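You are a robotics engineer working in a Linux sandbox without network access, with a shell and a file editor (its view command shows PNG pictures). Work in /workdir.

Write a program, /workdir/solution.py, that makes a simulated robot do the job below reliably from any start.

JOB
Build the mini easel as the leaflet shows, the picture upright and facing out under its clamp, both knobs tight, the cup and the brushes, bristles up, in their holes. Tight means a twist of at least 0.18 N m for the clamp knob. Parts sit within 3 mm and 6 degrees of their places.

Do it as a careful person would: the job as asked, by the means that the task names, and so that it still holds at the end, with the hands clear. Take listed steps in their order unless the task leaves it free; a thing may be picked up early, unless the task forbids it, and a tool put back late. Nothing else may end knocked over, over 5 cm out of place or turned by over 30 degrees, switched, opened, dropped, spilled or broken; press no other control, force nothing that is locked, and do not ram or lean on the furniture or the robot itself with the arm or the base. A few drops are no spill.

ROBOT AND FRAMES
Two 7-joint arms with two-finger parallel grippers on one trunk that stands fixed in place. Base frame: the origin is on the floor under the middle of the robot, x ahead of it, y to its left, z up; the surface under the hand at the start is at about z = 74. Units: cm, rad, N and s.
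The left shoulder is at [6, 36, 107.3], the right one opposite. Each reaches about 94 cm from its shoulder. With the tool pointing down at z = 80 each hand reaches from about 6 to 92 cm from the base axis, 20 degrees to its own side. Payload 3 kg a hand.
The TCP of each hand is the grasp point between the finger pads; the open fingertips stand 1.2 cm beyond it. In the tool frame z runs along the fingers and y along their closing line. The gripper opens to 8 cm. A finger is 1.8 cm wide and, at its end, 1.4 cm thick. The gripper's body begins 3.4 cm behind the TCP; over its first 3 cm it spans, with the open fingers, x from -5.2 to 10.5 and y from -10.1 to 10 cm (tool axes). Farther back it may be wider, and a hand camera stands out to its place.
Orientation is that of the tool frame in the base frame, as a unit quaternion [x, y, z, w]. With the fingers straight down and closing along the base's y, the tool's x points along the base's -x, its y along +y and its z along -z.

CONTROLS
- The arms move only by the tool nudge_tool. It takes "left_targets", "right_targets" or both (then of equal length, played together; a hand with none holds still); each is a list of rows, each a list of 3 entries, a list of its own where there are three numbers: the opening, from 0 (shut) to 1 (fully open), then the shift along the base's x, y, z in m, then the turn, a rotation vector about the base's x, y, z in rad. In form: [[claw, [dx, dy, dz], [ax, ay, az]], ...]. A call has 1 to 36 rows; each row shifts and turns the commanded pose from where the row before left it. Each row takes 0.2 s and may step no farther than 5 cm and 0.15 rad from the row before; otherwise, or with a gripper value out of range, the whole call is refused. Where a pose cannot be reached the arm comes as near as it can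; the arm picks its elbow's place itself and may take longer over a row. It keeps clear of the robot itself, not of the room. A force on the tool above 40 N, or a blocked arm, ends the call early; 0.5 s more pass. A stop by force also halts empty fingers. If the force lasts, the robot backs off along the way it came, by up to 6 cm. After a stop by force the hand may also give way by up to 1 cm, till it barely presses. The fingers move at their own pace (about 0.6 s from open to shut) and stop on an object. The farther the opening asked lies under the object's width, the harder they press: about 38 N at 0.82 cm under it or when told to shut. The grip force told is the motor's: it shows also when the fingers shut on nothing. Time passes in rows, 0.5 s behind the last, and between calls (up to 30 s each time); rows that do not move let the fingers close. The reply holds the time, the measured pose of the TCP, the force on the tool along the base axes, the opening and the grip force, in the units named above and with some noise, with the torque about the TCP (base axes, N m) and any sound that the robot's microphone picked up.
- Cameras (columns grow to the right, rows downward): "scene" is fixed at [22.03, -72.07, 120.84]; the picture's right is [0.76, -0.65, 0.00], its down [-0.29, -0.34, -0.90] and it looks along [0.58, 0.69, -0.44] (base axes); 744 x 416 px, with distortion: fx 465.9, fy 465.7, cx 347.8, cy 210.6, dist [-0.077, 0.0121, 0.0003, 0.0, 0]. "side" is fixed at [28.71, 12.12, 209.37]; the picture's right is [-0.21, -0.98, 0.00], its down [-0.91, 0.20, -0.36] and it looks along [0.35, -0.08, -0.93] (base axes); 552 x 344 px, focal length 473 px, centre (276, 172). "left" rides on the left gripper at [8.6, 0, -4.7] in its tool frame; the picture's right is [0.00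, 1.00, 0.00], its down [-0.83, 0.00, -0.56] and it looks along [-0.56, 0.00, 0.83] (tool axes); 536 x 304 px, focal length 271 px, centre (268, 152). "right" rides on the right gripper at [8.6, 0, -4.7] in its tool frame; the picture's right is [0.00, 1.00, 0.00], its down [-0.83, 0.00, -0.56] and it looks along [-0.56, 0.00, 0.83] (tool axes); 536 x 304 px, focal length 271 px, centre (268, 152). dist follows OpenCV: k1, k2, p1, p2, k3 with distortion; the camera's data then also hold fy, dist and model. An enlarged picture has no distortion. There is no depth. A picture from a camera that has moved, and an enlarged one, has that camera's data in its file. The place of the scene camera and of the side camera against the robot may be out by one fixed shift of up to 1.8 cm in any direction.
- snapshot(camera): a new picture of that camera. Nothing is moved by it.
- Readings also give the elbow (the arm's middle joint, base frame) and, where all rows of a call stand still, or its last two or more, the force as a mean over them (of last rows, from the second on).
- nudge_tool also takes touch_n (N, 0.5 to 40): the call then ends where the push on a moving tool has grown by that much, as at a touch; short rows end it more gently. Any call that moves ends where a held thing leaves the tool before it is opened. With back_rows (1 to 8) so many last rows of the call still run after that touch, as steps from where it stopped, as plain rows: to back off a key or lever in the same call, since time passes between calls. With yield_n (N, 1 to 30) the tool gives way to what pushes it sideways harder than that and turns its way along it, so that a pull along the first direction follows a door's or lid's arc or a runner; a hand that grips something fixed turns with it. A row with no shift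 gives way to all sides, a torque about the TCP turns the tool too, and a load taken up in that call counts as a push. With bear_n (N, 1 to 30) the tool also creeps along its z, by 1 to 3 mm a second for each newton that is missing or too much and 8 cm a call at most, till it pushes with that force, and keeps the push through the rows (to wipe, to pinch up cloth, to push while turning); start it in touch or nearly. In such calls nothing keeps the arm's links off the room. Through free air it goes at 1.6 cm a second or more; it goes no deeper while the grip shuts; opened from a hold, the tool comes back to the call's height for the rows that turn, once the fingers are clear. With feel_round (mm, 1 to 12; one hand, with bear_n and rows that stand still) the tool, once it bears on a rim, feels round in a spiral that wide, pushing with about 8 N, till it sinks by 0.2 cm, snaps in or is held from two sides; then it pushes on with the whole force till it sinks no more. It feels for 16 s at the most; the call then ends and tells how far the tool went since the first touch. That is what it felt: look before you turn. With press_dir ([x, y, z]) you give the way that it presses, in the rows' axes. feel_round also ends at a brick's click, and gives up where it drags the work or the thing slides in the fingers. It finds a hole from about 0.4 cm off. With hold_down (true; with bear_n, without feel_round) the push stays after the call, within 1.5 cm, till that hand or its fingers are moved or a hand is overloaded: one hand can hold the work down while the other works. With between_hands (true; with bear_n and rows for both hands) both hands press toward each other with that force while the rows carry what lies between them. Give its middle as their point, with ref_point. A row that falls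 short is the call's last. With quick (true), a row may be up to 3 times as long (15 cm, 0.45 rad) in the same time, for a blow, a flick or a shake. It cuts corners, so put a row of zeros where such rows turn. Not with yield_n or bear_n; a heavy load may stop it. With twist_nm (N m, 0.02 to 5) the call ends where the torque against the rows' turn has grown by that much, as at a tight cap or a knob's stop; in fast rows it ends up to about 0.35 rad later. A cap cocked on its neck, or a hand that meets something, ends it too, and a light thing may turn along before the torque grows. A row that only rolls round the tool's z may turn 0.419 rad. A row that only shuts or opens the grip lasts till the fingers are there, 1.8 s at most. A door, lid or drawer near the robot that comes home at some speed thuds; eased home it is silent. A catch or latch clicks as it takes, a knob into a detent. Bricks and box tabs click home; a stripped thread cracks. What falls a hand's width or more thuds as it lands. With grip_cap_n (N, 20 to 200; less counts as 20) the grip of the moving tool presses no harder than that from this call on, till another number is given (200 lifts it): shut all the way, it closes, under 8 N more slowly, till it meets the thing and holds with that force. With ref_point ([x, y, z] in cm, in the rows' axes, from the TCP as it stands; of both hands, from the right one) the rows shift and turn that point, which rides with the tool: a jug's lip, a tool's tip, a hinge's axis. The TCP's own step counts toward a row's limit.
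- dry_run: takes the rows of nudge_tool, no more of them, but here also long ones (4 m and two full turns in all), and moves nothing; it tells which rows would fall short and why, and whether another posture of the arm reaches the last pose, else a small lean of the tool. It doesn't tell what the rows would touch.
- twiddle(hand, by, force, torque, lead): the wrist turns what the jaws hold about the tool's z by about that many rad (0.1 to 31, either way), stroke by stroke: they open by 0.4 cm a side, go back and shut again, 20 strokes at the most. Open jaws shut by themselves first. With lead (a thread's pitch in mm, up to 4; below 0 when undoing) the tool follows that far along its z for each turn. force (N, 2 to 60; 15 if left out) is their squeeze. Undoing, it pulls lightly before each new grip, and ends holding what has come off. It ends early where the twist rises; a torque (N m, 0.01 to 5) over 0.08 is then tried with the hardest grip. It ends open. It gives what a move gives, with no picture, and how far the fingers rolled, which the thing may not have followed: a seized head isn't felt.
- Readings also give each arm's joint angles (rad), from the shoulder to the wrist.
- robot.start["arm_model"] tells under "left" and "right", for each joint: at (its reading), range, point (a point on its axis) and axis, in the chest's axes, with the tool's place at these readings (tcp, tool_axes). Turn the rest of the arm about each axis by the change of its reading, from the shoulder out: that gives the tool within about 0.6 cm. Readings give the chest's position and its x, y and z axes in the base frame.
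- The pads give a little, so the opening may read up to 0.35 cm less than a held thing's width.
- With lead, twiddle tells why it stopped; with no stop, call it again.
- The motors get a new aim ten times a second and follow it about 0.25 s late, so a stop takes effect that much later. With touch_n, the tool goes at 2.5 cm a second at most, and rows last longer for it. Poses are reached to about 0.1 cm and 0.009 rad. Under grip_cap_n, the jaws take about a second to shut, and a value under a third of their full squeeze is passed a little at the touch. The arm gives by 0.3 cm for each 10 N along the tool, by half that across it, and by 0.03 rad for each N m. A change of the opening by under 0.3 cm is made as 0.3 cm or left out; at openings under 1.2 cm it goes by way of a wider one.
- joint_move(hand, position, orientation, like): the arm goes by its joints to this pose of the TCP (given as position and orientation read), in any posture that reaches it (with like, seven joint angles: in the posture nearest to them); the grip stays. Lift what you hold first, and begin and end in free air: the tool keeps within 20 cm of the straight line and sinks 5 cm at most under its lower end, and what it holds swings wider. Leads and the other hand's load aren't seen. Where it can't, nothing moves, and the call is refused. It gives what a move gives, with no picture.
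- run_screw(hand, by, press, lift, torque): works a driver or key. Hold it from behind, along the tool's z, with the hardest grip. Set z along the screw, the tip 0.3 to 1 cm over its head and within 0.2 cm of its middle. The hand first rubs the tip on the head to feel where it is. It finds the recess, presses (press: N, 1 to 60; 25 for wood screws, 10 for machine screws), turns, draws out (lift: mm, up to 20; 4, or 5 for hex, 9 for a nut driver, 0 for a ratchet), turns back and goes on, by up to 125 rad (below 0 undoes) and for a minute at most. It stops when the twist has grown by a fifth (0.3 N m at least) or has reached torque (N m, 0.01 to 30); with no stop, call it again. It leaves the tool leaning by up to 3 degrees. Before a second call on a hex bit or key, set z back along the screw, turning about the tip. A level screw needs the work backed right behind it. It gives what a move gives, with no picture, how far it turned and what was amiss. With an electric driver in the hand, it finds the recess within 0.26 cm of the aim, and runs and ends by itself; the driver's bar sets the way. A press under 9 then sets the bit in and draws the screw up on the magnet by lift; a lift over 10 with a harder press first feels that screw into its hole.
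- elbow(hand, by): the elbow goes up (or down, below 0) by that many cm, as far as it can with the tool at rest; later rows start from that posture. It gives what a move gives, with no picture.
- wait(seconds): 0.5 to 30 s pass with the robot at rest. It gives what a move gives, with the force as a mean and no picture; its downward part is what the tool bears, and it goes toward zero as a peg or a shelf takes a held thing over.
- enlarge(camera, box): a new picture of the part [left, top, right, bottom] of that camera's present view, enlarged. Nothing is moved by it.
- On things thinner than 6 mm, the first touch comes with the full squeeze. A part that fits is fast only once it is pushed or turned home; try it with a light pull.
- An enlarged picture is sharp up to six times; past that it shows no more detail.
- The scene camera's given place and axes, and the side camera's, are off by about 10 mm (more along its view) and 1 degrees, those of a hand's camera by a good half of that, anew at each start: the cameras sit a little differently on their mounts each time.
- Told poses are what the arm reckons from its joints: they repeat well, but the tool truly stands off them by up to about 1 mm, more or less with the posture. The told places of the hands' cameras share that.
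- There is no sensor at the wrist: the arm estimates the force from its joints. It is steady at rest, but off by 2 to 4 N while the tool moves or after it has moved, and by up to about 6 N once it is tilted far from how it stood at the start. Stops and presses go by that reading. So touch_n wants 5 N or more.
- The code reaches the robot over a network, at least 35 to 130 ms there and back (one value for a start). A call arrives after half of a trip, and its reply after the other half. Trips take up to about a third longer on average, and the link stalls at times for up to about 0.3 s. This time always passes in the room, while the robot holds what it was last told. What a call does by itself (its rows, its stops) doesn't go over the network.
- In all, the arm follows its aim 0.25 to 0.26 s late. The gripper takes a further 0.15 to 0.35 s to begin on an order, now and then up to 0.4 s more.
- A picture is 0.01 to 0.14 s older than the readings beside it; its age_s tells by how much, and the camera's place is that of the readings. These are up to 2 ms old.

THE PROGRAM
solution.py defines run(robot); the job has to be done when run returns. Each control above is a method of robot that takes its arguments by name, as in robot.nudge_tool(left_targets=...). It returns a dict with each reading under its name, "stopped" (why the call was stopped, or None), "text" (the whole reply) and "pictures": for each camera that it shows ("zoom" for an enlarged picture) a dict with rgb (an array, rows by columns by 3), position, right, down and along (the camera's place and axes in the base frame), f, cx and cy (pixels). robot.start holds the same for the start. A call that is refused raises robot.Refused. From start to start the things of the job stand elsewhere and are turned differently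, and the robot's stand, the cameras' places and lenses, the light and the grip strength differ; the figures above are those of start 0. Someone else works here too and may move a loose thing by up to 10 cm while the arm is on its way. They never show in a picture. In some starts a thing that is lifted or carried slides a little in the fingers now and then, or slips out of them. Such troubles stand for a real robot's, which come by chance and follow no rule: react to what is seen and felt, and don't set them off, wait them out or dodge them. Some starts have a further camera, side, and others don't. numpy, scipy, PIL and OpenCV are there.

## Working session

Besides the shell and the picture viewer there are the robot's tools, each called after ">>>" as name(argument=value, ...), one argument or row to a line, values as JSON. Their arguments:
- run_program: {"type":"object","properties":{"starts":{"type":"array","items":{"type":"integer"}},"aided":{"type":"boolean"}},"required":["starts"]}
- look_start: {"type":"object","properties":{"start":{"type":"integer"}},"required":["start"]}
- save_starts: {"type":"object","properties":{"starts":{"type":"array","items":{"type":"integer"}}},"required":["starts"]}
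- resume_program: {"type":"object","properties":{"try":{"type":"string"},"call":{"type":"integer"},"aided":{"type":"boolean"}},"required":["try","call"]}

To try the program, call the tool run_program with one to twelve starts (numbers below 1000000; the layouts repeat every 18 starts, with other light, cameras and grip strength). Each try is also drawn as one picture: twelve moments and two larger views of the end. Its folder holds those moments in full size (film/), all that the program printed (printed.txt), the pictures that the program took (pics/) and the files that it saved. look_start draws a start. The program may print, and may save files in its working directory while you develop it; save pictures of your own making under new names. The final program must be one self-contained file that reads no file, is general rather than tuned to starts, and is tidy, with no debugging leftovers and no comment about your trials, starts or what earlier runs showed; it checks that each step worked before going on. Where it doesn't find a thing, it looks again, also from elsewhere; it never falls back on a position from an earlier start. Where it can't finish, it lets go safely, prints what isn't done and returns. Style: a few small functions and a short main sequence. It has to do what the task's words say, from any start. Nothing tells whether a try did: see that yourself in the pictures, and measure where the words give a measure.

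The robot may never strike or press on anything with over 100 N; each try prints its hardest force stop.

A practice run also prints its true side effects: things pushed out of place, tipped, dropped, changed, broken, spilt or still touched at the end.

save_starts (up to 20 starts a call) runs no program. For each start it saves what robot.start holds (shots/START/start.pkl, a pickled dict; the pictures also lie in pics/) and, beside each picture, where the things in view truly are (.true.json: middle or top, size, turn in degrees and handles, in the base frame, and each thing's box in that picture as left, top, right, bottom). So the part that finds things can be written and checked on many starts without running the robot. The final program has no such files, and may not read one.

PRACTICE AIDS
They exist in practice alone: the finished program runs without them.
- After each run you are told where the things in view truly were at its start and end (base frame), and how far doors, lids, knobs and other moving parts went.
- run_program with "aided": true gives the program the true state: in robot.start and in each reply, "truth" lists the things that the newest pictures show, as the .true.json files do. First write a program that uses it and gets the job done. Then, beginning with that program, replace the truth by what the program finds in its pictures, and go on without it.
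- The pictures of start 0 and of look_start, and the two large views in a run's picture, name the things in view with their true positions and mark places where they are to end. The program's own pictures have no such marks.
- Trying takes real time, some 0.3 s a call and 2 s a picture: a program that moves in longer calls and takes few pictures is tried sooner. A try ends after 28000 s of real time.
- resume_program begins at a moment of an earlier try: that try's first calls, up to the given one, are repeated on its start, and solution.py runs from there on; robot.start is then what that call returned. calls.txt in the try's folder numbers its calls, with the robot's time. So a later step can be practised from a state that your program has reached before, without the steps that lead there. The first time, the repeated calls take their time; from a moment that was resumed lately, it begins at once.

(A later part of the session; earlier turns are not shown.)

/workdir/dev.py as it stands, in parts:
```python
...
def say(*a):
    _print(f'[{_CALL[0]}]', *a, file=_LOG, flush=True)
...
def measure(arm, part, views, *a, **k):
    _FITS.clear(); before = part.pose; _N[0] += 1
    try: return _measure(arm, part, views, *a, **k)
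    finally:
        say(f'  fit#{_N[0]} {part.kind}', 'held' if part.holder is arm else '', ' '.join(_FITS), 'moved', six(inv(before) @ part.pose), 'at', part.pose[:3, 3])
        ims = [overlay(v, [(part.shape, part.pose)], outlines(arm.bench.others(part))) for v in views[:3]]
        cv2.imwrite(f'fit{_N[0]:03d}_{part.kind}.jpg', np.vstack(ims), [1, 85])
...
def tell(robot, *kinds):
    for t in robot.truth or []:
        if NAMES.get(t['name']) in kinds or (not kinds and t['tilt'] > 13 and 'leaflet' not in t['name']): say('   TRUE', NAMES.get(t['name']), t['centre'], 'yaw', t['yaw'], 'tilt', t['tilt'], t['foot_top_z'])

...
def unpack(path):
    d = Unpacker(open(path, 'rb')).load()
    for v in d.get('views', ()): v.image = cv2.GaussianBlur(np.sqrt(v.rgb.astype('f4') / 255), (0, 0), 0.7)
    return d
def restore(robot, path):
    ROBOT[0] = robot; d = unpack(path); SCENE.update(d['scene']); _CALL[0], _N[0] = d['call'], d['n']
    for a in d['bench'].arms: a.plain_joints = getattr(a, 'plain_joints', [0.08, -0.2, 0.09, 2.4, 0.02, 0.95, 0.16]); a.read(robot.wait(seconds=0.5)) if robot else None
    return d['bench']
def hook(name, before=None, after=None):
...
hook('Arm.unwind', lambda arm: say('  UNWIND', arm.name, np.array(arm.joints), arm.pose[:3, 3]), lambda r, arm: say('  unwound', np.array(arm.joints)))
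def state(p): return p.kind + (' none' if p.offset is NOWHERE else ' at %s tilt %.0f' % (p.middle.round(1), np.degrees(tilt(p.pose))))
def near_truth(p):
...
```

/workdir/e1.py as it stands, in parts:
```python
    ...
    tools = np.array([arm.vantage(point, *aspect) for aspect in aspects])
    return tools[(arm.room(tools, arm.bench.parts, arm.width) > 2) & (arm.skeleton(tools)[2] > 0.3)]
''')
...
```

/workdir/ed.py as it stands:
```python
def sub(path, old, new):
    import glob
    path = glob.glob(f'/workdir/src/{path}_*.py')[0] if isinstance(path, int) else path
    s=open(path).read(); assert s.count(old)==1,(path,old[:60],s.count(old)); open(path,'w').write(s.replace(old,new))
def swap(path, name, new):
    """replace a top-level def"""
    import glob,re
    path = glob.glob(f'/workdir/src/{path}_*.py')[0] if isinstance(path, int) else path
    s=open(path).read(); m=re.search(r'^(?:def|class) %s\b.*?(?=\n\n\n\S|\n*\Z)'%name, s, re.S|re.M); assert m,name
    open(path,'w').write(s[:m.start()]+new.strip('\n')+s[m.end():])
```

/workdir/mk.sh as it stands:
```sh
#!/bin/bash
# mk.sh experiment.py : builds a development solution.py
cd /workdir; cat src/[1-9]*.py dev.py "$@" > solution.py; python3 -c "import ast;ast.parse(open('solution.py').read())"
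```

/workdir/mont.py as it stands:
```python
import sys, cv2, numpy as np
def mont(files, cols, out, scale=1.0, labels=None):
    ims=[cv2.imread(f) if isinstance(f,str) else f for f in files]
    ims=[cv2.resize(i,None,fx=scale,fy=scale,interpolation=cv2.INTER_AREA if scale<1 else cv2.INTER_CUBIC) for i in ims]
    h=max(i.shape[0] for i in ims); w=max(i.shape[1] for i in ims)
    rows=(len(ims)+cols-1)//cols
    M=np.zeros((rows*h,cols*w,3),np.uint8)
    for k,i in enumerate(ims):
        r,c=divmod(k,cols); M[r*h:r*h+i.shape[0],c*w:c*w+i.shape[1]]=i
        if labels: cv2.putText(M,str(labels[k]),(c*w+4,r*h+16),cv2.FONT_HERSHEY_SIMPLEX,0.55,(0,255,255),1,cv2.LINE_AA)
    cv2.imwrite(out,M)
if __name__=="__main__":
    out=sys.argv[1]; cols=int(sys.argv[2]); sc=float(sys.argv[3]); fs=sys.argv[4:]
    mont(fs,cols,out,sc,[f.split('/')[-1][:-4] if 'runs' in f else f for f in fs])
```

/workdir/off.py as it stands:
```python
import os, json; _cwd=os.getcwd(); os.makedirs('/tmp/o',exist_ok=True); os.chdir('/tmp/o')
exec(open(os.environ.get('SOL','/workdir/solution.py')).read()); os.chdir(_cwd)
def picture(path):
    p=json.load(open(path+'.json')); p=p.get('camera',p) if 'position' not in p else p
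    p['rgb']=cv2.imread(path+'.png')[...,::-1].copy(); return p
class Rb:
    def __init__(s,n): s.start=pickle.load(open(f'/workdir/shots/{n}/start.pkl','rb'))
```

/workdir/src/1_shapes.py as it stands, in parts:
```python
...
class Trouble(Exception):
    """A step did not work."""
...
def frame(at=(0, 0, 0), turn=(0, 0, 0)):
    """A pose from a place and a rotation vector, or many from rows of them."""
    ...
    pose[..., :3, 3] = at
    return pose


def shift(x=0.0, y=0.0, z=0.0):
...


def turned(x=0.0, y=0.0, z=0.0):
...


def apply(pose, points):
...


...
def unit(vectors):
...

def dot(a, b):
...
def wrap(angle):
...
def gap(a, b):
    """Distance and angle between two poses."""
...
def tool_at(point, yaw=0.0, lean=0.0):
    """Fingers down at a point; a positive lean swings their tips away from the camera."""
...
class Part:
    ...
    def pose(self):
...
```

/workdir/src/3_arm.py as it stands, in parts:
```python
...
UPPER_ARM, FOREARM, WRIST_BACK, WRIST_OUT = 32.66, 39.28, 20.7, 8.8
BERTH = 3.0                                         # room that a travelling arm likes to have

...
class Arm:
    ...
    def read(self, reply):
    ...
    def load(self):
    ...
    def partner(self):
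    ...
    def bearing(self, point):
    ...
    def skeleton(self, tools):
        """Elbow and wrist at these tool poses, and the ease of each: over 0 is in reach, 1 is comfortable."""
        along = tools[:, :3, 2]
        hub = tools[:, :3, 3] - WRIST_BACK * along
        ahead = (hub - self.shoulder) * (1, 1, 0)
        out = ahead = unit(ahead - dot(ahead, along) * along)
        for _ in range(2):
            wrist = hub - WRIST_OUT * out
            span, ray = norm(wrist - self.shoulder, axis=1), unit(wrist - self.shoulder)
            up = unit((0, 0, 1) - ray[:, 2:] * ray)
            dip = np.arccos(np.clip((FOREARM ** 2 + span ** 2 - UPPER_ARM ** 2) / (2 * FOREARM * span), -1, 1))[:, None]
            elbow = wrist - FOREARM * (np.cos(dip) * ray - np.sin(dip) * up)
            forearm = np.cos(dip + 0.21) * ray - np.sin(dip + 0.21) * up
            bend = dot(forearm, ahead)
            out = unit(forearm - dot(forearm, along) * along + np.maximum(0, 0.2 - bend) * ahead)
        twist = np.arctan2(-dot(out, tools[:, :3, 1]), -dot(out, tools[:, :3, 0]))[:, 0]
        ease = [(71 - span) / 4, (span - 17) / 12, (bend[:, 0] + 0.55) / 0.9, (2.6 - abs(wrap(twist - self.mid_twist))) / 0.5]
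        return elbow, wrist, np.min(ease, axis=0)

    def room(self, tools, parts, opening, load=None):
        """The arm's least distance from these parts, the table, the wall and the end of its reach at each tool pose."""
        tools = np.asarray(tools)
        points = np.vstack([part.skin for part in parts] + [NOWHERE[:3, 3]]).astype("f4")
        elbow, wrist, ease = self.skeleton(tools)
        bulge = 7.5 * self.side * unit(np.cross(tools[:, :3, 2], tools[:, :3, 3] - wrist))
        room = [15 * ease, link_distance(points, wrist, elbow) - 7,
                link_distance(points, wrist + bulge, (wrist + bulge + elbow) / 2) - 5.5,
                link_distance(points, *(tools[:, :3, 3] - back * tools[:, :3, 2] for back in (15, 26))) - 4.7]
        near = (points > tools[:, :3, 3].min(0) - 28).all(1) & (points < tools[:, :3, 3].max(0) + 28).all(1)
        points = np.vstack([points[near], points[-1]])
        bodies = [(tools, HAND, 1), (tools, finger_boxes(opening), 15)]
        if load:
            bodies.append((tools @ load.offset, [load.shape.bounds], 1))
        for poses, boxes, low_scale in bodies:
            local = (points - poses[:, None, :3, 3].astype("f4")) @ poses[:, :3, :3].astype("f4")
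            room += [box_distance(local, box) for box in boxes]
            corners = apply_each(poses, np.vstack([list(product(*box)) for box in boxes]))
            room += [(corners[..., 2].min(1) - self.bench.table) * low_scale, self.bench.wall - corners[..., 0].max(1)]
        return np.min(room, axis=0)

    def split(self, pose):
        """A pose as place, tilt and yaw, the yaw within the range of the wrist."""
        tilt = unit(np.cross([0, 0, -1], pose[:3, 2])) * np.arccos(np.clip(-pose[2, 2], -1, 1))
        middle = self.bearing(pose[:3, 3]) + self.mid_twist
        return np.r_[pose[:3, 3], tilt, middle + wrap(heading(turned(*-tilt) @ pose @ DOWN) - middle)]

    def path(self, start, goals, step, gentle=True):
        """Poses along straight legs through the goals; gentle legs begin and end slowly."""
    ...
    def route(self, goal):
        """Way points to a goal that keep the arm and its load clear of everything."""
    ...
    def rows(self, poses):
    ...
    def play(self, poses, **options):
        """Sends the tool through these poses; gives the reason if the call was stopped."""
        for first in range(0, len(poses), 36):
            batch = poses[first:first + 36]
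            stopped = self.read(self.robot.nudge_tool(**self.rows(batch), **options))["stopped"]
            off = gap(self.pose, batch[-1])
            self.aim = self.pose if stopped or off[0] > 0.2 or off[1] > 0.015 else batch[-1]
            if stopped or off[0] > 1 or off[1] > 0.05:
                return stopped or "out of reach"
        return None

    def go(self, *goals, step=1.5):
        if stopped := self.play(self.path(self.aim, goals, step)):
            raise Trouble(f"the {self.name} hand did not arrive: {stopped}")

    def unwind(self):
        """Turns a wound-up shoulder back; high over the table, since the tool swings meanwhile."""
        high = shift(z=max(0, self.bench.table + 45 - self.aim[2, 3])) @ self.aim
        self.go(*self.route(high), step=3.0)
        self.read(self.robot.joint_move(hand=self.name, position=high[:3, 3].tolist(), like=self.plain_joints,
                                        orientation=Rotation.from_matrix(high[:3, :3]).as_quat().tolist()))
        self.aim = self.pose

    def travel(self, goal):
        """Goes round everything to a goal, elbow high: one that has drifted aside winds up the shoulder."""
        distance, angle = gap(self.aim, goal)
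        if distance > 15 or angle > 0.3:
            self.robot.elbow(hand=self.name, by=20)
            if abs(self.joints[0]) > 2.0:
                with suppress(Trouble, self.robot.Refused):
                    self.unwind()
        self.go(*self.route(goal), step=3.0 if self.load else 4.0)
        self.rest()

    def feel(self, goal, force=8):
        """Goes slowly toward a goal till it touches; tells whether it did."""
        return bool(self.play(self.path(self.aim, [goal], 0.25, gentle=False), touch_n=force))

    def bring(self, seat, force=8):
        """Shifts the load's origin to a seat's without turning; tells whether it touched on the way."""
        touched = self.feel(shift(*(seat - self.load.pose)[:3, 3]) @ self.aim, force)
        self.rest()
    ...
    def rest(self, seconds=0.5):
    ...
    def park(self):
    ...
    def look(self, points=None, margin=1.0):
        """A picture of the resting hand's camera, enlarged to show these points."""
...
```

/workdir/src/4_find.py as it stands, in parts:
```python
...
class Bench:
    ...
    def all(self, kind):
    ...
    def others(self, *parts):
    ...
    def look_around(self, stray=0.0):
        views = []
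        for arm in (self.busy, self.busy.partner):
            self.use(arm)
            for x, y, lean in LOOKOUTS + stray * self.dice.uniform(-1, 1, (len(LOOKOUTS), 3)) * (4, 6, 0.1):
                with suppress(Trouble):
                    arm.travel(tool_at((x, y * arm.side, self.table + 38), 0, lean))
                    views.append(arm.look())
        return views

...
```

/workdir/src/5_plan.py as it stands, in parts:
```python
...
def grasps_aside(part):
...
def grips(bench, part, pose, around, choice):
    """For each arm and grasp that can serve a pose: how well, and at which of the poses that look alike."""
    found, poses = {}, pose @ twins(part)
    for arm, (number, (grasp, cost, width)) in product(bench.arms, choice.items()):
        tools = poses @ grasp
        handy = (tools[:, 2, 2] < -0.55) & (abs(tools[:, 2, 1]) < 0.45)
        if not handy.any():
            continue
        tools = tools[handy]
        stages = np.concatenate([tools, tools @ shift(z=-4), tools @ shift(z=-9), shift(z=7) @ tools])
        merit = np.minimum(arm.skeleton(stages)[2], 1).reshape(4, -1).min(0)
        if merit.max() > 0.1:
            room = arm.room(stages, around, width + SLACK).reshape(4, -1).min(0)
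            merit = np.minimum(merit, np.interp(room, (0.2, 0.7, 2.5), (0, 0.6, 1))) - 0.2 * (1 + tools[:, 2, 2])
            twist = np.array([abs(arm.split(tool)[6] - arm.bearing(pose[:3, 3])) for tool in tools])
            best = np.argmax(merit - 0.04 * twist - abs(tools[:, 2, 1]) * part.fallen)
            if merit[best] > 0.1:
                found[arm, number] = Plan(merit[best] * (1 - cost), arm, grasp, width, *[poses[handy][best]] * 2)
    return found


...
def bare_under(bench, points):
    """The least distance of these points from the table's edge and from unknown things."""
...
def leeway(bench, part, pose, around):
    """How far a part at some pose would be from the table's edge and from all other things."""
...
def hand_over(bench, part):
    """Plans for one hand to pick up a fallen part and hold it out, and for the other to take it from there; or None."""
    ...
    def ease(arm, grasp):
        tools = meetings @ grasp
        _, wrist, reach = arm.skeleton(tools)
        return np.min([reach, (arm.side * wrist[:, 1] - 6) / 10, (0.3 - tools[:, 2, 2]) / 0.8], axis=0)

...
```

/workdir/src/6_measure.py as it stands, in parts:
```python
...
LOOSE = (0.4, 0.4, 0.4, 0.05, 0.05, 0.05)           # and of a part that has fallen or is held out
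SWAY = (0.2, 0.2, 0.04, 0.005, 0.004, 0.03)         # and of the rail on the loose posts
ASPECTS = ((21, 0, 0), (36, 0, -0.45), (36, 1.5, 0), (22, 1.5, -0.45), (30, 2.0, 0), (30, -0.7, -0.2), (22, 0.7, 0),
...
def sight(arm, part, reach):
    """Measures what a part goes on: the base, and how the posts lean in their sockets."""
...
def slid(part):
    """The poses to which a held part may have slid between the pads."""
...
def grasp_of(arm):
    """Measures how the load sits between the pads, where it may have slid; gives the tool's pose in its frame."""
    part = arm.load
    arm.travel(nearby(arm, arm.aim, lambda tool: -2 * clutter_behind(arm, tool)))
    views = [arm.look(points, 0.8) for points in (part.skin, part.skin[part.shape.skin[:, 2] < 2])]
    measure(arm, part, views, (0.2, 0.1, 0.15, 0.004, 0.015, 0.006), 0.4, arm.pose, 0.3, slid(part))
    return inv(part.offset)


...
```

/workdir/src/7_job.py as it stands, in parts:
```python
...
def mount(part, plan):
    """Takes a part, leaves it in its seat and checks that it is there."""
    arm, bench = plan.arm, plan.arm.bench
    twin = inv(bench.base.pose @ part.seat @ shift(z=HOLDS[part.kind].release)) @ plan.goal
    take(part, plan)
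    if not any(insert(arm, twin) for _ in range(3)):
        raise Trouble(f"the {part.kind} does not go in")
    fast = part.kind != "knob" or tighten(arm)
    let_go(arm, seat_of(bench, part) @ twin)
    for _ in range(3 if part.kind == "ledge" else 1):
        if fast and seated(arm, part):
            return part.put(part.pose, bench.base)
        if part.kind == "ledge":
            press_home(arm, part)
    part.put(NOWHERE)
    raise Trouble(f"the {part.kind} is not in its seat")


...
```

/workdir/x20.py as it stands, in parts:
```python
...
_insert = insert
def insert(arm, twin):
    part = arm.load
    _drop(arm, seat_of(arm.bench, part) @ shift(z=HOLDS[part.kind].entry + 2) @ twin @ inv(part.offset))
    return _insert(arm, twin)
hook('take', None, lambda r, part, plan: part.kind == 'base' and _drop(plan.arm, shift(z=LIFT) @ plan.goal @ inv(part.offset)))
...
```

```bash
cd /workdir && sed -n 850,860p runs/052_start100/calls.txt; ls runs/052_start100/z08*; python3 mont.py /tmp/m.png 2 0.8 runs/052_start100/fit102_base.jpg runs/052_start100/fit103_brush.jpg runs/052_start100/z0825_brush.jpg runs/052_start100/z086*_trouble.jpg
```

```text
850 1642.6 s nudge_tool
851 1643.6 s wait
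852 1646.6 s nudge_tool
853 1647.7 s wait
854 1648.8 s nudge_tool
855 1651.0 s nudge_tool
856 1651.8 s elbow
857 1654.2 s nudge_tool
858 1655.2 s wait
859 1655.3 s enlarge
860 1656.2 s elbow
runs/052_start100/z0824_brush.jpg
runs/052_start100/z0867_trouble.jpg[ WARN:0@0.014] global loadsave.cpp:275 findDecoder imread_('runs/052_start100/z0825_brush.jpg'): can't open/read file: check file path/integrity
Traceback (most recent call last):
  File "/workdir/mont.py", line 14, in <module>
    mont(fs,cols,out,sc,[f.split('/')[-1][:-4] if 'runs' in f else f for f in fs])
    ~~~~^^^^^^^^^^^^^^^^^^^^^^^^^^^^^^^^^^^^^^^^^^^^^^^^^^^^^^^^^^^^^^^^^^^^^^^^^^
  File "/workdir/mont.py", line 4, in mont
    ims=[cv2.resize(i,None,fx=scale,fy=scale,interpolation=cv2.INTER_AREA if scale<1 else cv2.INTER_CUBIC) for i in ims]
         ~~~~~~~~~~^^^^^^^^^^^^^^^^^^^^^^^^^^^^^^^^^^^^^^^^^^^^^^^^^^^^^^^^^^^^^^^^^^^^^^^^^^^^^^^^^^^^^^^
cv2.error: OpenCV(4.12.0) /io/opencv/modules/imgproc/src/resize.cpp:4208: error: (-215:Assertion failed) !ssize.empty() in function 'resize'
```

View /tmp/m.png

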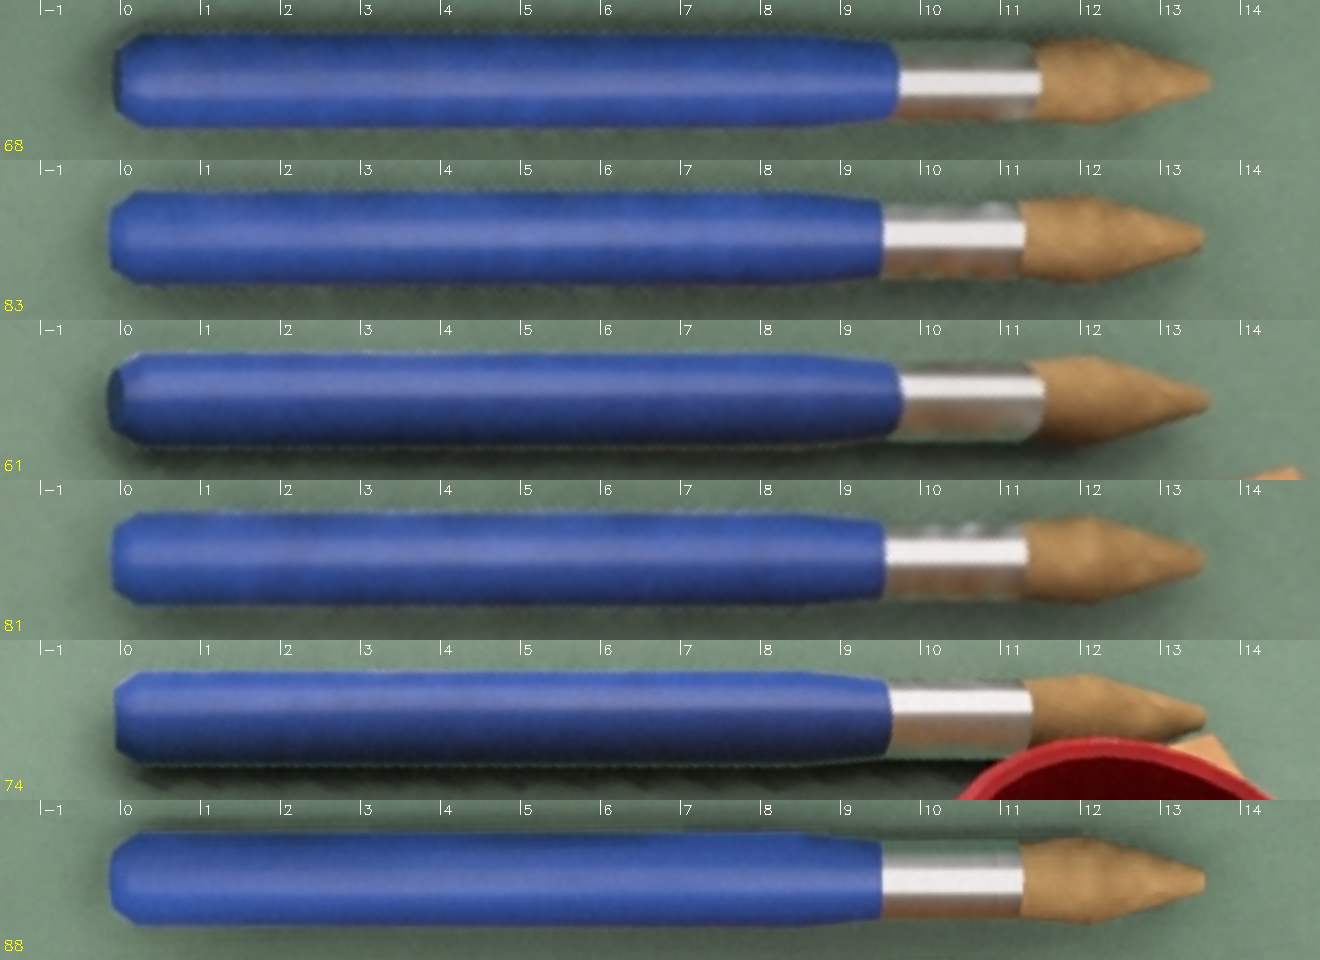

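```bash
cd /workdir && python3 mont.py /tmp/m.png 2 0.7 runs/052_start100/fit102_base.jpg runs/052_start100/fit103_brush.jpg runs/052_start100/fit100_brush.jpg runs/052_start100/z0867_trouble.jpg
```

```text
(no output)
```

View /tmp/m.png

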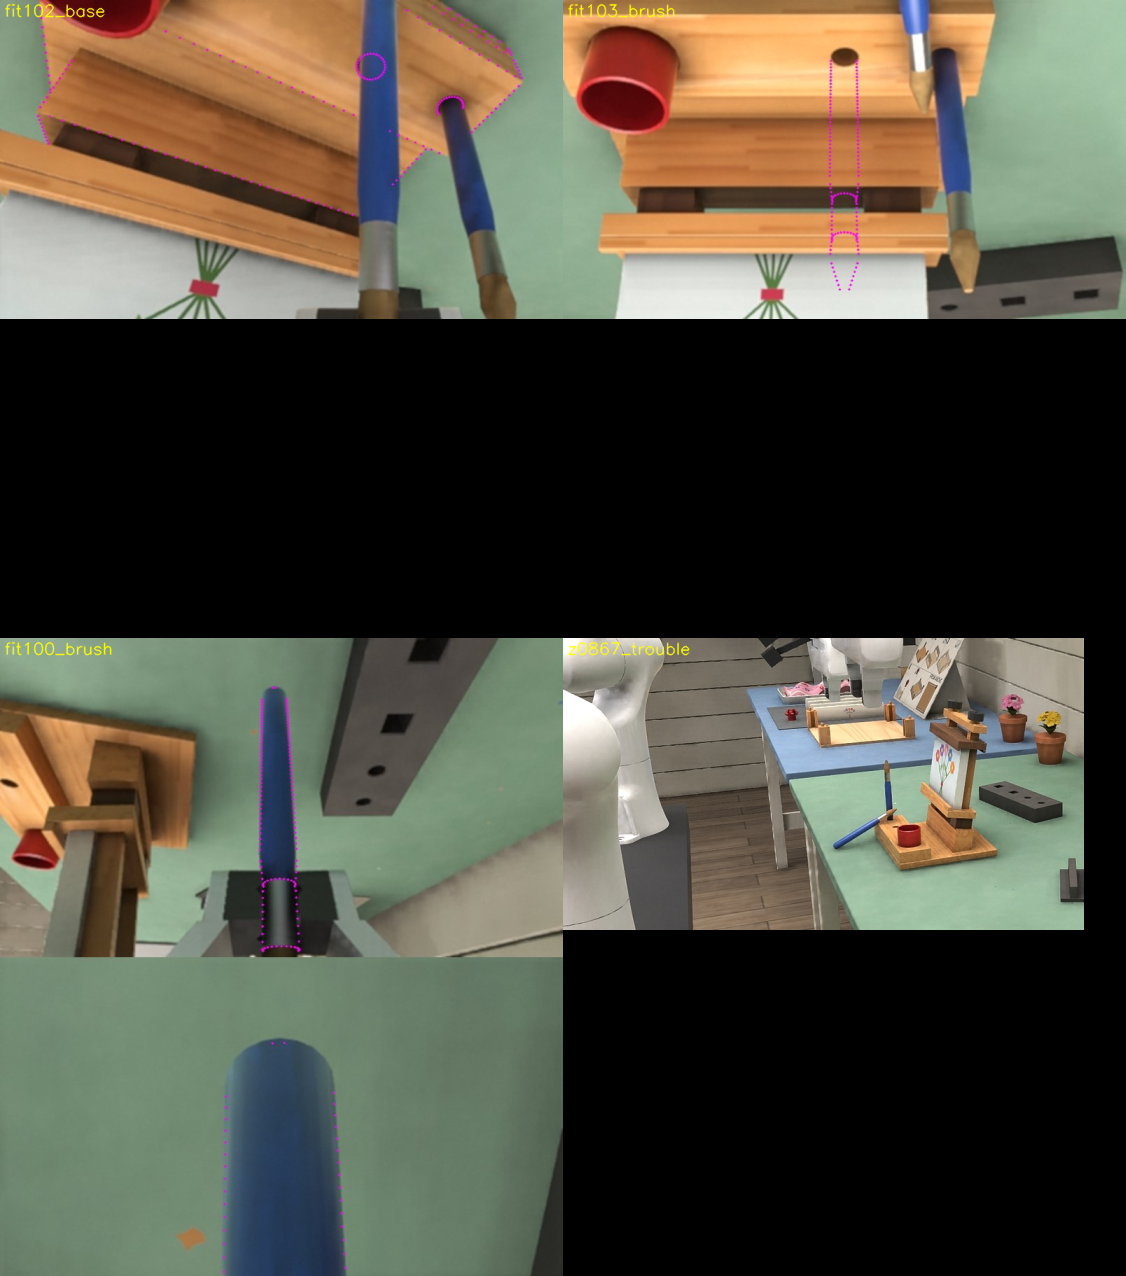

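```bash
cd /workdir; cat > t18.py <<'E'
exec(open('/workdir/off.py').read())
d=unpack('runs/052_start107/t810.pkl'); b=d['bench']; part=b.all('rail')[0]
print(state(part), b.arms[0].aim[:3,3])
st=grips(b,part,part.pose,b.others(part),grasps_aside(part))
for k,p in sorted(st.items(),key=lambda kv:-kv[1].merit)[:8]:
    T=p.start@p.grasp; print(k[0].name,k[1],'%.2f'%p.merit,T[:3,3],T[:3,2],T[:3,0])
g,t=hand_over(b,part); arm=g.arm; goal=g.start@g.grasp@shift(z=-9); print(arm.name,g.merit,goal[:3,3],goal[:3,2]); arm.width=2.3
oth=b.others(None)+[arm.partner.hand]
print('ends',arm.room([arm.aim,goal],oth,2.3), arm.split(arm.aim), arm.split(goal))
for h in (0,10,24):
    H=max(arm.aim[2,3],goal[2,3])+h
    P=arm.path(arm.aim,[shift(z=H-e[2,3])@e for e in (arm.aim,goal)]+[goal],4.0,False)
    print(h,arm.room(P,oth,2.3).round(1)); print('   ',arm.skeleton(np.array(P))[2].round(1))
E
python3 t18.py
```

```text
rail at [ 42.  -15.   75.2] tilt 90 [74.74 31.63 90.34]
left 370 0.64 [ 42.03 -15.29  75.97] [-0.04  0.3  -0.95] [-0.12  0.94  0.31]
left 499 0.64 [ 42.03 -15.29  75.97] [-0.04  0.3  -0.95] [-0.12  0.94  0.31]
left 628 0.64 [ 42.03 -15.29  75.97] [-0.04  0.3  -0.95] [-0.12  0.94  0.31]
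left 757 0.64 [ 42.03 -15.29  75.97] [-0.04  0.3  -0.95] [-0.12  0.94  0.31]
left 380 0.64 [ 42.02 -15.17  76.  ] [-0.02  0.15 -0.99] [-0.13  0.98  0.15]
left 509 0.64 [ 42.02 -15.17  76.  ] [-0.02  0.15 -0.99] [-0.13  0.98  0.15]
left 638 0.64 [ 42.02 -15.17  76.  ] [-0.02  0.15 -0.99] [-0.13  0.98  0.15]
left 767 0.64 [ 42.02 -15.17  76.  ] [-0.02  0.15 -0.99] [-0.13  0.98  0.15]
left 0.18185009404895658 [40.71 -5.23 83.52] [ 0.08 -0.58 -0.81]
ends [9.58 5.81] [74.74 31.63 90.34  0.    0.    0.   -0.76] [40.71 -5.23 83.52 -0.62 -0.08 -0.   -4.58]
0 [  9.6   8.4   7.5   6.7   6.2   5.8   5.6   5.4   5.2   5.1   4.9   4.9   4.9   4.9   5.    4.    2.7   1.7   1.6   1.5   2.8   4.5   3.8   0.4  -3.1  -6.7 -10.2 -13.7
 -14.7 -10.2  -5.6  -0.8   4.2   7.4   9.   10.    9.1   5.8]
    [ 1.5  1.5  1.4  1.4  1.4  1.4  1.4  1.4  1.3  1.3  1.3  1.3  1.3  1.2  1.2  1.2  1.2  1.2  1.1  1.   0.7  0.5  0.3  0.  -0.2 -0.4 -0.7 -0.9 -1.  -0.7 -0.4 -0.1  0.3
  0.5  0.7  0.7  0.7  0.6]
10 [ 11.9  14.2  14.5  15.1  14.9  14.4  14.   13.7  13.4  12.9  12.6  12.4  12.3  12.4  12.5  11.9  10.7   9.6   8.7   8.1   7.7   7.3   7.4   7.8   8.5   6.1   2.9  -0.4
  -3.6  -6.9 -10.2 -13.4 -15.8 -12.6  -9.4  -6.2  -3.    0.1   5.6  10.5  10.    9.1   5.8]
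    [ 1.5  1.6  1.6  1.6  1.6  1.6  1.6  1.5  1.5  1.5  1.5  1.5  1.5  1.5  1.4  1.4  1.4  1.4  1.4  1.4  1.3  1.3  1.1  0.8  0.6  0.4  0.2 -0.  -0.2 -0.5 -0.7 -0.9 -1.1
 -0.8 -0.6 -0.4 -0.2  0.   0.4  0.8  0.7  0.7  0.6]
24 [ 12.4  14.5  14.5  14.5  14.5  14.5  15.1  15.8  16.7  17.7  18.8  20.1  21.2  22.2  23.   23.1  22.2  21.4  20.6  20.1  19.7  19.4  19.1  18.9  18.9  19.1  17.2  14.3
  11.3   8.4   5.4   2.5  -0.4  -3.3  -6.2  -9.1 -12.  -14.9 -14.7 -11.8  -8.9  -6.9  -4.5  -1.7   2.    9.4  10.1   9.6   5.8]
    [ 1.5  1.6  1.6  1.7  1.6  1.2  1.4  1.7  1.7  1.7  1.7  1.7  1.7  1.7  1.7  1.7  1.6  1.6  1.6  1.6  1.6  1.6  1.6  1.6  1.5  1.3  1.1  1.   0.8  0.6  0.4  0.2 -0.
 -0.2 -0.4 -0.6 -0.8 -1.  -1.  -0.8 -0.6 -0.5 -0.3 -0.1  0.1  0.6  0.8  0.7  0.6]
```

```bash
cd /workdir && cat > e5.py <<'E'
from ed import *
import re
sub(3,'''BERTH = 3.0  ''','''Skeleton = namedtuple("Skeleton", "elbow wrist twist ease")
BERTH = 3.0  ''')
sub(3,'''        """Elbow and wrist at these tool poses, and the ease of each: over 0 is in reach, 1 is comfortable."""''',
'''        """Elbow, wrist and the wrist's twist at these tool poses, and their ease: over 0 is in reach, 1 is comfortable."""''')
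sub(3,'''        twist = np.arctan2(-dot(out, tools[:, :3, 1]), -dot(out, tools[:, :3, 0]))[:, 0]
        ease = [(71 - span) / 4, (span - 17) / 12, (bend[:, 0] + 0.55) / 0.9, (2.6 - abs(wrap(twist - self.mid_twist))) / 0.5]
        return elbow, wrist, np.min(ease, axis=0)
''','''        twist = wrap(np.arctan2(-dot(out, tools[:, :3, 1]), -dot(out, tools[:, :3, 0]))[:, 0] - self.mid_twist)
        ease = [(71 - span) / 4, (span - 17) / 12, (bend[:, 0] + 0.55) / 0.9, (2.6 - abs(twist)) / 0.5]
        return Skeleton(elbow, wrist, twist + self.mid_twist, np.min(ease, axis=0))
''')
sub(3,"elbow, wrist, ease = self.skeleton(tools)","elbow, wrist, _, ease = self.skeleton(tools)")
sub(3,"middle = self.bearing(pose[:3, 3]) + self.mid_twist","middle = self.bearing(pose[:3, 3]) + self.skeleton(pose[None]).twist[0]")
sub(5,"merit = np.minimum(arm.skeleton(stages)[2], 1).reshape(4, -1).min(0)","_, _, twist, ease = arm.skeleton(stages)\n        merit = np.minimum(ease, 1).reshape(4, -1).min(0)")
sub(5,'''            twist = np.array([abs(arm.split(tool)[6] - arm.bearing(pose[:3, 3])) for tool in tools])
            best = np.argmax(merit - 0.04 * twist - ''','''            best = np.argmax(merit - 0.04 * abs(twist[:len(tools)]) - ''')
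sub(5,"_, wrist, reach = arm.skeleton(tools)","_, wrist, _, reach = arm.skeleton(tools)")
sub(6,"arm.skeleton(tools)[2] > 0.3","arm.skeleton(tools).ease > 0.3")
s=open('/workdir/src/3_arm.py').read()
a=s.index('    def unwind(self):'); b=s.index('    def feel(self')
s=s[:a]+'''    def unwind(self):
        """Brings wound-up joints back to a plain posture; high over the table, since the tool swings meanwhile.

        Where a joint's end keeps the tool from rising, the whole arm is turned up about the shoulder.
        """
        high = shift(z=max(0, self.bench.table + 45 - self.aim[2, 3])) @ self.aim
        if self.play(self.path(self.aim, self.route(high), 3.0)) == SHORT:
            out = self.aim[:3, 3] - self.shoulder
            angles = np.linspace(0, min(0.7, (high - self.aim)[2, 3] / norm(out)), 13)[1:]
            self.play([*frame(self.shoulder, np.outer(angles, unit(np.cross(out, (0, 0, 1))))) @ frame(-self.shoulder) @ self.aim])
        with suppress(self.robot.Refused):
            self.read(self.robot.joint_move(hand=self.name, position=high[:3, 3].tolist(), like=self.plain_joints,
                                            orientation=Rotation.from_matrix(high[:3, :3]).as_quat().tolist()))
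        self.aim = self.pose

    def travel(self, goal):
        """Goes round everything to a goal, elbow high: one that has drifted aside winds up the shoulder."""
        (distance, angle), step = gap(self.aim, goal), 3.0 if self.load else 4.0
        if distance > 15 or angle > 0.3:
            self.robot.elbow(hand=self.name, by=20)
        if abs(self.joints[0]) > 2.4 and distance > 15 or not self.go(*self.route(goal), step=step, or_short=True):
            self.unwind()
            self.go(*self.route(goal), step=step)
        self.rest()

'''+s[b:]
open('/workdir/src/3_arm.py','w').write(s)
sub(3,'''    def go(self, *goals, step=1.5):
        if stopped := self.play(self.path(self.aim, goals, step)):
            raise Trouble(f"the {self.name} hand did not arrive: {stopped}")
''','''    def go(self, *goals, step=1.5, or_short=False):
        """Goes straight through the goals; tells whether it arrived, if it may fall short."""
        stopped = self.play(self.path(self.aim, goals, step))
        if stopped and not (or_short and stopped == SHORT):
            raise Trouble(f"the {self.name} hand did not arrive: {stopped}")
        return not stopped
''')
sub(3,'return stopped or "out of reach"','return stopped or SHORT')
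sub(3,'Skeleton = namedtuple(','SHORT = "out of reach"\nSkeleton = namedtuple(')
# slide check
sub(6,'''SWAY = (''','''GIVE = (0.2, 0.1, 0.15, 0.004, 0.015, 0.006)        # and of one between the pads
SWAY = (''')
sub(6,'''    measure(arm, part, views, (0.2, 0.1, 0.15, 0.004, 0.015, 0.006), 0.4, arm.pose, 0.3, slid(part))
    return inv(part.offset)
''','''    measure(arm, part, views, GIVE, 0.4, arm.pose, 0.3, slid(part))
    return inv(part.offset)


def sits_as_measured(arm):
    """Whether the load has stayed in place between the pads, as far as a look against any background tells."""
    part, measured = arm.load, arm.load.offset
    with suppress(Trouble):
        measure(arm, part, [arm.look(part.skin, 0.8)], GIVE, 0.4, arm.pose, 0.3, slid(part))
        seen, part.offset = part.offset, measured
        return gap(seen, measured)[0] < 0.4
    return False
''')
sub(7,'''def insert(arm, twin):''','''def insert(arm, twin, wary):''')
sub(7,'''    with suppress(Trouble):
        sight(arm, part, 0.2)
    return peck''','''    if wary and not sits_as_measured(arm):
        arm.go(shift(z=3) @ arm.aim)
        return False
    with suppress(Trouble):
        sight(arm, part, 0.2)
    return peck''')
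sub(7,"if not any(insert(arm, twin) for _ in range(3)):","if not any(insert(arm, twin, attempt < 2) for attempt in range(4)):")
sub('x20.py',"def insert(arm, twin):","def insert(arm, twin, wary):")
sub('x20.py',"return _insert(arm, twin)","return _insert(arm, twin, wary)")
sub('dev.py',"def state(p):","hook('sits_as_measured', None, lambda r, arm: r or say('  SLID?', arm.load.kind))\ndef state(p):")
E
python3 e5.py && cat > x21.py <<'E'
@traced
def run(robot):
    b=restore(robot,'/workdir/runs/052_start104/c583.pkl'); arm=b.arms[0]; arm.aim=arm.pose
    def tellj(tag): say(tag, np.array(arm.joints), arm.pose[:3,3], arm.pose[:3,2])
    tellj('start')
    arm.park(); tellj('there'); tell(robot,'post','spacer')
E
./mk.sh x21.py && python3 t18.py | tail -9 | cut -c1-200; sed -n 566,573p runs/052_start104/calls.txt
```

```text
ends [9.58 5.81] [74.74 31.63 90.34  0.    0.    0.   -0.76] [40.71 -5.23 83.52 -0.62 -0.08 -0.    1.7 ]
0 [ 9.6  8.3  6.5  5.9  5.7  5.8  5.8  4.7  3.7  3.4  2.7  1.9  1.7  1.5  1.2  0.9  1.   1.3  2.2  3.3  4.4  5.7  7.1  8.7 10.   9.1  5.8]
    [-0.7 -0.6 -0.5 -0.4 -0.3 -0.2 -0.1 -0.   0.1  0.2  0.3  0.3  0.4  0.5  0.6  0.7  0.8  0.9  1.   1.   1.1  1.1  1.1  1.3  1.4  1.3  1.3]
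10 [11.9 14.2 14.5 15.6 15.2 14.9 14.2 13.6 12.8 11.9 11.1 10.5  9.8  8.7  7.9  7.3  7.1  7.3  8.   9.   9.6 10.1 10.4  9.7  6.6  3.4  0.1  5.6 10.5 10.   9.1  5.8]
    [-0.7 -0.7 -0.7 -0.6 -0.5 -0.4 -0.3 -0.2 -0.1  0.   0.1  0.2  0.4  0.5  0.6  0.7  0.8  0.9  1.   1.1  1.2  1.3  1.4  1.5  1.6  1.7  1.8  1.6  1.4  1.4  1.3  1.3]
24 [12.4 14.5 14.5 14.5 14.5 14.5 16.5 18.5 20.7 22.9 24.4 23.3 22.3 21.3 20.5 19.8 19.3 19.  18.8 18.8 18.9 19.2 16.4 12.9  9.3  5.7  2.  -1.6 -5.3 -8.9 -6.9 -4.5 -1.7
  2.   9.4 10.1  9.6  5.8]
    [-0.7 -0.7 -0.7 -0.7 -0.7 -0.7 -0.6 -0.5 -0.3 -0.2 -0.1 -0.   0.1  0.2  0.3  0.4  0.6  0.7  0.8  0.9  1.   1.1  1.3  1.4  1.5  1.6  1.7  1.9  2.   2.1  2.   2.   1.9
  1.7  1.5  1.4  1.3  1.3]
566 975.7 s nudge_tool
567 976.7 s wait
568 977.9 s nudge_tool
569 980.0 s nudge_tool
570 980.9 s elbow
571 984.2 s nudge_tool
572 985.1 s elbow
573 986.5 s nudge_tool
```

>>> resume_program(
  try="052_start104",
  call=569,
  aided=true,
)

```text
start 104: the program ran to its end; ended at 993 s after 8 calls; force stops 0; side effects: none; picture: runs/053_start104/film.png
truly, at the start (base frame, cm): easel base middle [77.1, 6.3, 76.7], turned -136.0 degrees; easel post middle [78.1, 39.7, 85.7], turned -104.0 degrees; spacer block middle [49.4, 17.6, 75.1], turned 13.0 degrees; stubby brush middle [75.5, 29.5, 81.1], turned -104.0 degrees; easel post middle [76.7, 34.3, 85.7], turned -104.0 degrees; spacer block middle [48.9, 40.4, 75.1], turned -58.0 degrees; stubby brush middle [74.4, 25.1, 81.1], turned -104.0 degrees; canvas ledge middle [64.6, 31.7, 74.9], turned 95.0 degrees; posy canvas middle [82.1, -18.6, 80.1], turned -105.0 degrees; canvas clamp middle [72.4, -24.6, 74.8], turned -90.0 degrees; top rail middle [61.8, -30.3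, 74.6], turned -110.0 degrees; dipping cup middle [49.8, -1.0, 76.4], turned 63.0 degrees; clamp knob middle [54.9, 13.1, 74.9], turned 145.0 degrees; clamp knob middle [60.4, 2.5, 74.9], turned -165.0 degrees; canvas holder middle [82.1, -18.6, 75.3], turned -105.0 degrees; parts holder middle [76.2, 32.4, 75.5], turned -104.0 degrees
truly, at the end (base frame, cm): easel base middle [58.1, -4.1, 76.7], turned -90.0 degrees; easel post middle [62.9, -10.1, 86.8], turned 0.0 degrees; spacer block middle [49.4, 17.6, 75.1], turned 13.0 degrees; stubby brush middle [75.5, 29.5, 81.1], turned -104.0 degrees; easel post middle [62.8, 1.9, 86.8], turned -180.0 degrees; spacer block middle [53.9, 28.0, 75.1], turned 48.0 degrees; stubby brush middle [74.4, 25.1, 81.1], turned -104.0 degrees; canvas ledge middle [64.0, 36.7, 74.9], turned 96.0 degrees; posy canvas middle [82.1, -18.6, 80.1], turned -105.0 degrees; canvas clamp middle [78.0, -40.0, 74.8], turned 135.0 degrees; top rail middle [61.8, -30.3, 74.6], turned -110.0 degrees; dipping cup middle [54.1, -23.9, 76.4], turned 63.0 degrees; clamp knob middle [54.9, 13.1, 74.9], turned 145.0 degrees; clamp knob middle [66.1, -48.0, 74.9], turned 125.0 degrees
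<run_path>.Trouble: the left hand did not arrive: out of reach
```

```bash
cd /workdir && cat runs/053_start104/log.txt | cut -c1-250; tail -12 runs/053_start104/calls.txt
```

```text
[585] start [ 1.25  0.88 -0.5   2.13  2.16 -0.57 -3.63] [49.89 23.66 80.6 ] [ 0.51  0.56 -0.65]
[587]    > nudge_tool {}  ['left hand out of reach, approached as far as the arm can: row 19 (row 19: joint 6, 7 at its end (1 is at the shoulder); short by 0.9 cm and 0.052 rad)']
[587]   UNWIND left [ 1.66  0.14 -1.39  2.39  2.68 -0.57 -3.64] [43.92 35.8  96.13]
[588]    > nudge_tool {}  ['left hand out of reach, approached as far as the arm can: row 2 (row 2: joint 6, 7 at its end (1 is at the shoulder); short by 1.4 cm and 0.0 rad)']
[589]   unwound [ 2.86  0.61 -2.63  2.4   2.68 -0.56 -3.63]
[590]    > nudge_tool {}  ['left hand out of reach, approached as far as the arm can: row 2 (row 2: joint 1, 6, 7 at its end (1 is at the shoulder); short by 0.4 cm and 0.035 rad)']
[590] run:1848 park:632 travel:611 go:586 Trouble('the left hand did not arrive: out of reach')
565 969.5 s wait
566 975.7 s nudge_tool
567 976.7 s wait
568 977.9 s nudge_tool
569 980.0 s nudge_tool
570 981.1 s wait
571 982.1 s wait
572 982.9 s elbow
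573 987.5 s nudge_tool
574 988.4 s nudge_tool
575 991.5 s nudge_tool
576 992.5 s nudge_tool
```

```bash
cd /workdir && cat > x21.py <<'E'
@traced
def run(robot):
    b=restore(robot,'/workdir/runs/052_start104/c583.pkl'); arm=b.arms[0]; arm.aim=arm.pose
    def tellj(tag): say(tag, np.array(arm.joints), arm.pose[:3,3], arm.pose[:3,2])
    tellj('start')
    park=tool_at((38, 48, 112))
    arm.robot.elbow(hand='left',by=20)
    arm.play(arm.path(arm.aim,arm.route(park),4.0)); tellj('stuck')
    high=shift(z=119-arm.aim[2,3])@arm.aim
    say(robot.dry_run(**arm.rows([high]))['text'][-400:])
    for name,T,like in [('high',high,1),('highdown',tool_at(high[:3,3]),1),('park',park,1),('same',arm.aim,1),('high any',high,0),('park any',park,0)]:
        try:
            k=dict(like=arm.plain_joints) if like else {}
            arm.read(robot.joint_move(hand='left',position=T[:3,3].tolist(),orientation=Rotation.from_matrix(T[:3,:3]).as_quat().tolist(),**k)); tellj(name); break
        except robot.Refused as e: say(name,'refused',e)
E
./mk.sh x21.py
```

```text
(no output)
```

>>> resume_program(
  try="052_start104",
  call=569,
  aided=true,
)

```text
start 104: the program ran to its end; ended at 993 s after 6 calls; force stops 0; side effects: none; picture: runs/054_start104/film.png
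truly, at the start (base frame, cm): easel base middle [77.1, 6.3, 76.7], turned -136.0 degrees; easel post middle [78.1, 39.7, 85.7], turned -104.0 degrees; spacer block middle [49.4, 17.6, 75.1], turned 13.0 degrees; stubby brush middle [75.5, 29.5, 81.1], turned -104.0 degrees; easel post middle [76.7, 34.3, 85.7], turned -104.0 degrees; spacer block middle [48.9, 40.4, 75.1], turned -58.0 degrees; stubby brush middle [74.4, 25.1, 81.1], turned -104.0 degrees; canvas ledge middle [64.6, 31.7, 74.9], turned 95.0 degrees; posy canvas middle [82.1, -18.6, 80.1], turned -105.0 degrees; canvas clamp middle [72.4, -24.6, 74.8], turned -90.0 degrees; top rail middle [61.8, -30.3, 74.6], turned -110.0 degrees; dipping cup middle [49.8, -1.0, 76.4], turned 63.0 degrees; clamp knob middle [54.9, 13.1, 74.9], turned 145.0 degrees; clamp knob middle [60.4, 2.5, 74.9], turned -165.0 degrees; canvas holder middle [82.1, -18.6, 75.3], turned -105.0 degrees; parts holder middle [76.2, 32.4, 75.5], turned -104.0 degrees
truly, at the end (base frame, cm): easel base middle [58.1, -4.1, 76.7], turned -90.0 degrees; easel post middle [62.9, -10.1, 86.8], turned 0.0 degrees; spacer block middle [49.4, 17.6, 75.1], turned 13.0 degrees; stubby brush middle [75.5, 29.5, 81.1], turned -104.0 degrees; easel post middle [62.8, 1.9, 86.8], turned -180.0 degrees; spacer block middle [53.9, 28.0, 75.1], turned 48.0 degrees; stubby brush middle [74.4, 25.1, 81.1], turned -104.0 degrees; canvas ledge middle [64.0, 36.7, 74.9], turned 96.0 degrees; posy canvas middle [82.1, -18.6, 80.1], turned -105.0 degrees; canvas clamp middle [78.0, -40.0, 74.8], turned 135.0 degrees; top rail middle [61.8, -30.3, 74.6], turned -110.0 degrees; dipping cup middle [54.1, -23.9, 76.4], turned 63.0 degrees; clamp knob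 middle [54.9, 13.1, 74.9], turned 145.0 degrees; clamp knob middle [66.1, -48.0, 74.9], turned 125.0 degrees
```

```bash
cd /workdir && cat runs/054_start104/log.txt | cut -c1-450
```

```text
[585] start [ 1.25  0.88 -0.5   2.13  2.16 -0.57 -3.63] [49.89 23.66 80.6 ] [ 0.51  0.56 -0.65]
[587]    > nudge_tool {}  ['left hand out of reach, approached as far as the arm can: row 19 (row 19: joint 6, 7 at its end (1 is at the shoulder); short by 0.9 cm and 0.052 rad)']
[587] stuck [ 1.66  0.14 -1.39  2.39  2.68 -0.57 -3.64] [43.92 35.8  96.2 ] [ 0.29  0.31 -0.91]
[588]    > dry_run {}  ['left hand would fall short: row 1 (row 1: joint 6, 7 at its end (1 is at the shoulder); short by 22.5 cm and 0.0 rad; another posture of the arm reaches the last pose)']
[588] left hand would fall short: row 1 (row 1: joint 6, 7 at its end (1 is at the shoulder); short by 22.5 cm and 0.0 rad; another posture of the arm reaches the last pose)
[589] high [ 0.59 -0.78 -0.32  2.5  -0.65  1.27 -0.65] [ 43.93  35.81 119.03] [ 0.29  0.31 -0.91]
```

```bash
cd /workdir && cat > e6.py <<'E'
from ed import *
s=open('/workdir/src/3_arm.py').read()
a=s.index('    def unwind(self):'); b=s.index('        with suppress(self.robot.Refused):\n            self.read(self.robot.joint_move')
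s=s[:a]+'''    def unwind(self):
        """Brings wound-up joints back to a plain posture; high over the table, since the tool swings meanwhile."""
        high = shift(z=max(0, self.bench.table + 45 - self.aim[2, 3])) @ self.aim
        self.go(*self.route(high), step=3.0, or_short=True)
'''+s[b:]
open('/workdir/src/3_arm.py','w').write(s)
s=open('/workdir/src/5_plan.py').read()
s+='''

def shove_stroke(bench, part):
    """An arm and two tool poses between which its shut fingertips push a part toward open table; or None."""
    dice, around, core, strokes = bench.dice, bench.others(part), apply(part.pose, part.shape.core), []
    for _ in range(1500):
        spot, way = dice.choice(core), turned(z=dice.uniform(-pi, pi))[:3, 0]
        length, ahead = dice.uniform(3, 12), (part.skin - spot) @ way
        behind = ahead[norm((part.skin - spot - np.outer(ahead, way))[:, :2], axis=1) < 2].min()
        start = spot + (behind - 2.6) * way
        start[2] = max(start[2] + 0.8, bench.table + 1.6)
        tool = tool_at(start, dice.uniform(-pi, pi), dice.uniform(-0.4, 0.8))
        end = frame(length * way) @ part.pose
        gain = min(leeway(bench, part, end, around), 6) - 0.06 * norm(end[:2, 3] - (44, 0)) + dice.random()
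        strokes.append((gain, tool, (length + 1) * way))
    for _, tool, push in sorted(strokes, key=lambda stroke: -stroke[0]):
        swept = frame(np.outer(np.linspace(0, 1, 6), push))
        if bare_under(bench, part.skin + push) < 4 or jammed(swept @ part.pose):
            continue
    return None
'''
print('draft only')
E
python3 e6.py; grep -n "def unwind" -A10 src/3_arm.py
```

```text
draft only
163:    def unwind(self):
164-        """Brings wound-up joints back to a plain posture; high over the table, since the tool swings meanwhile."""
165-        high = shift(z=max(0, self.bench.table + 45 - self.aim[2, 3])) @ self.aim
166-        self.go(*self.route(high), step=3.0, or_short=True)
167-        with suppress(self.robot.Refused):
168-            self.read(self.robot.joint_move(hand=self.name, position=high[:3, 3].tolist(), like=self.plain_joints,
169-                                            orientation=Rotation.from_matrix(high[:3, :3]).as_quat().tolist()))
170-        self.aim = self.pose
171-
172-    def travel(self, goal):
173-        """Goes round everything to a goal, elbow high: one that has drifted aside winds up the shoulder."""
```

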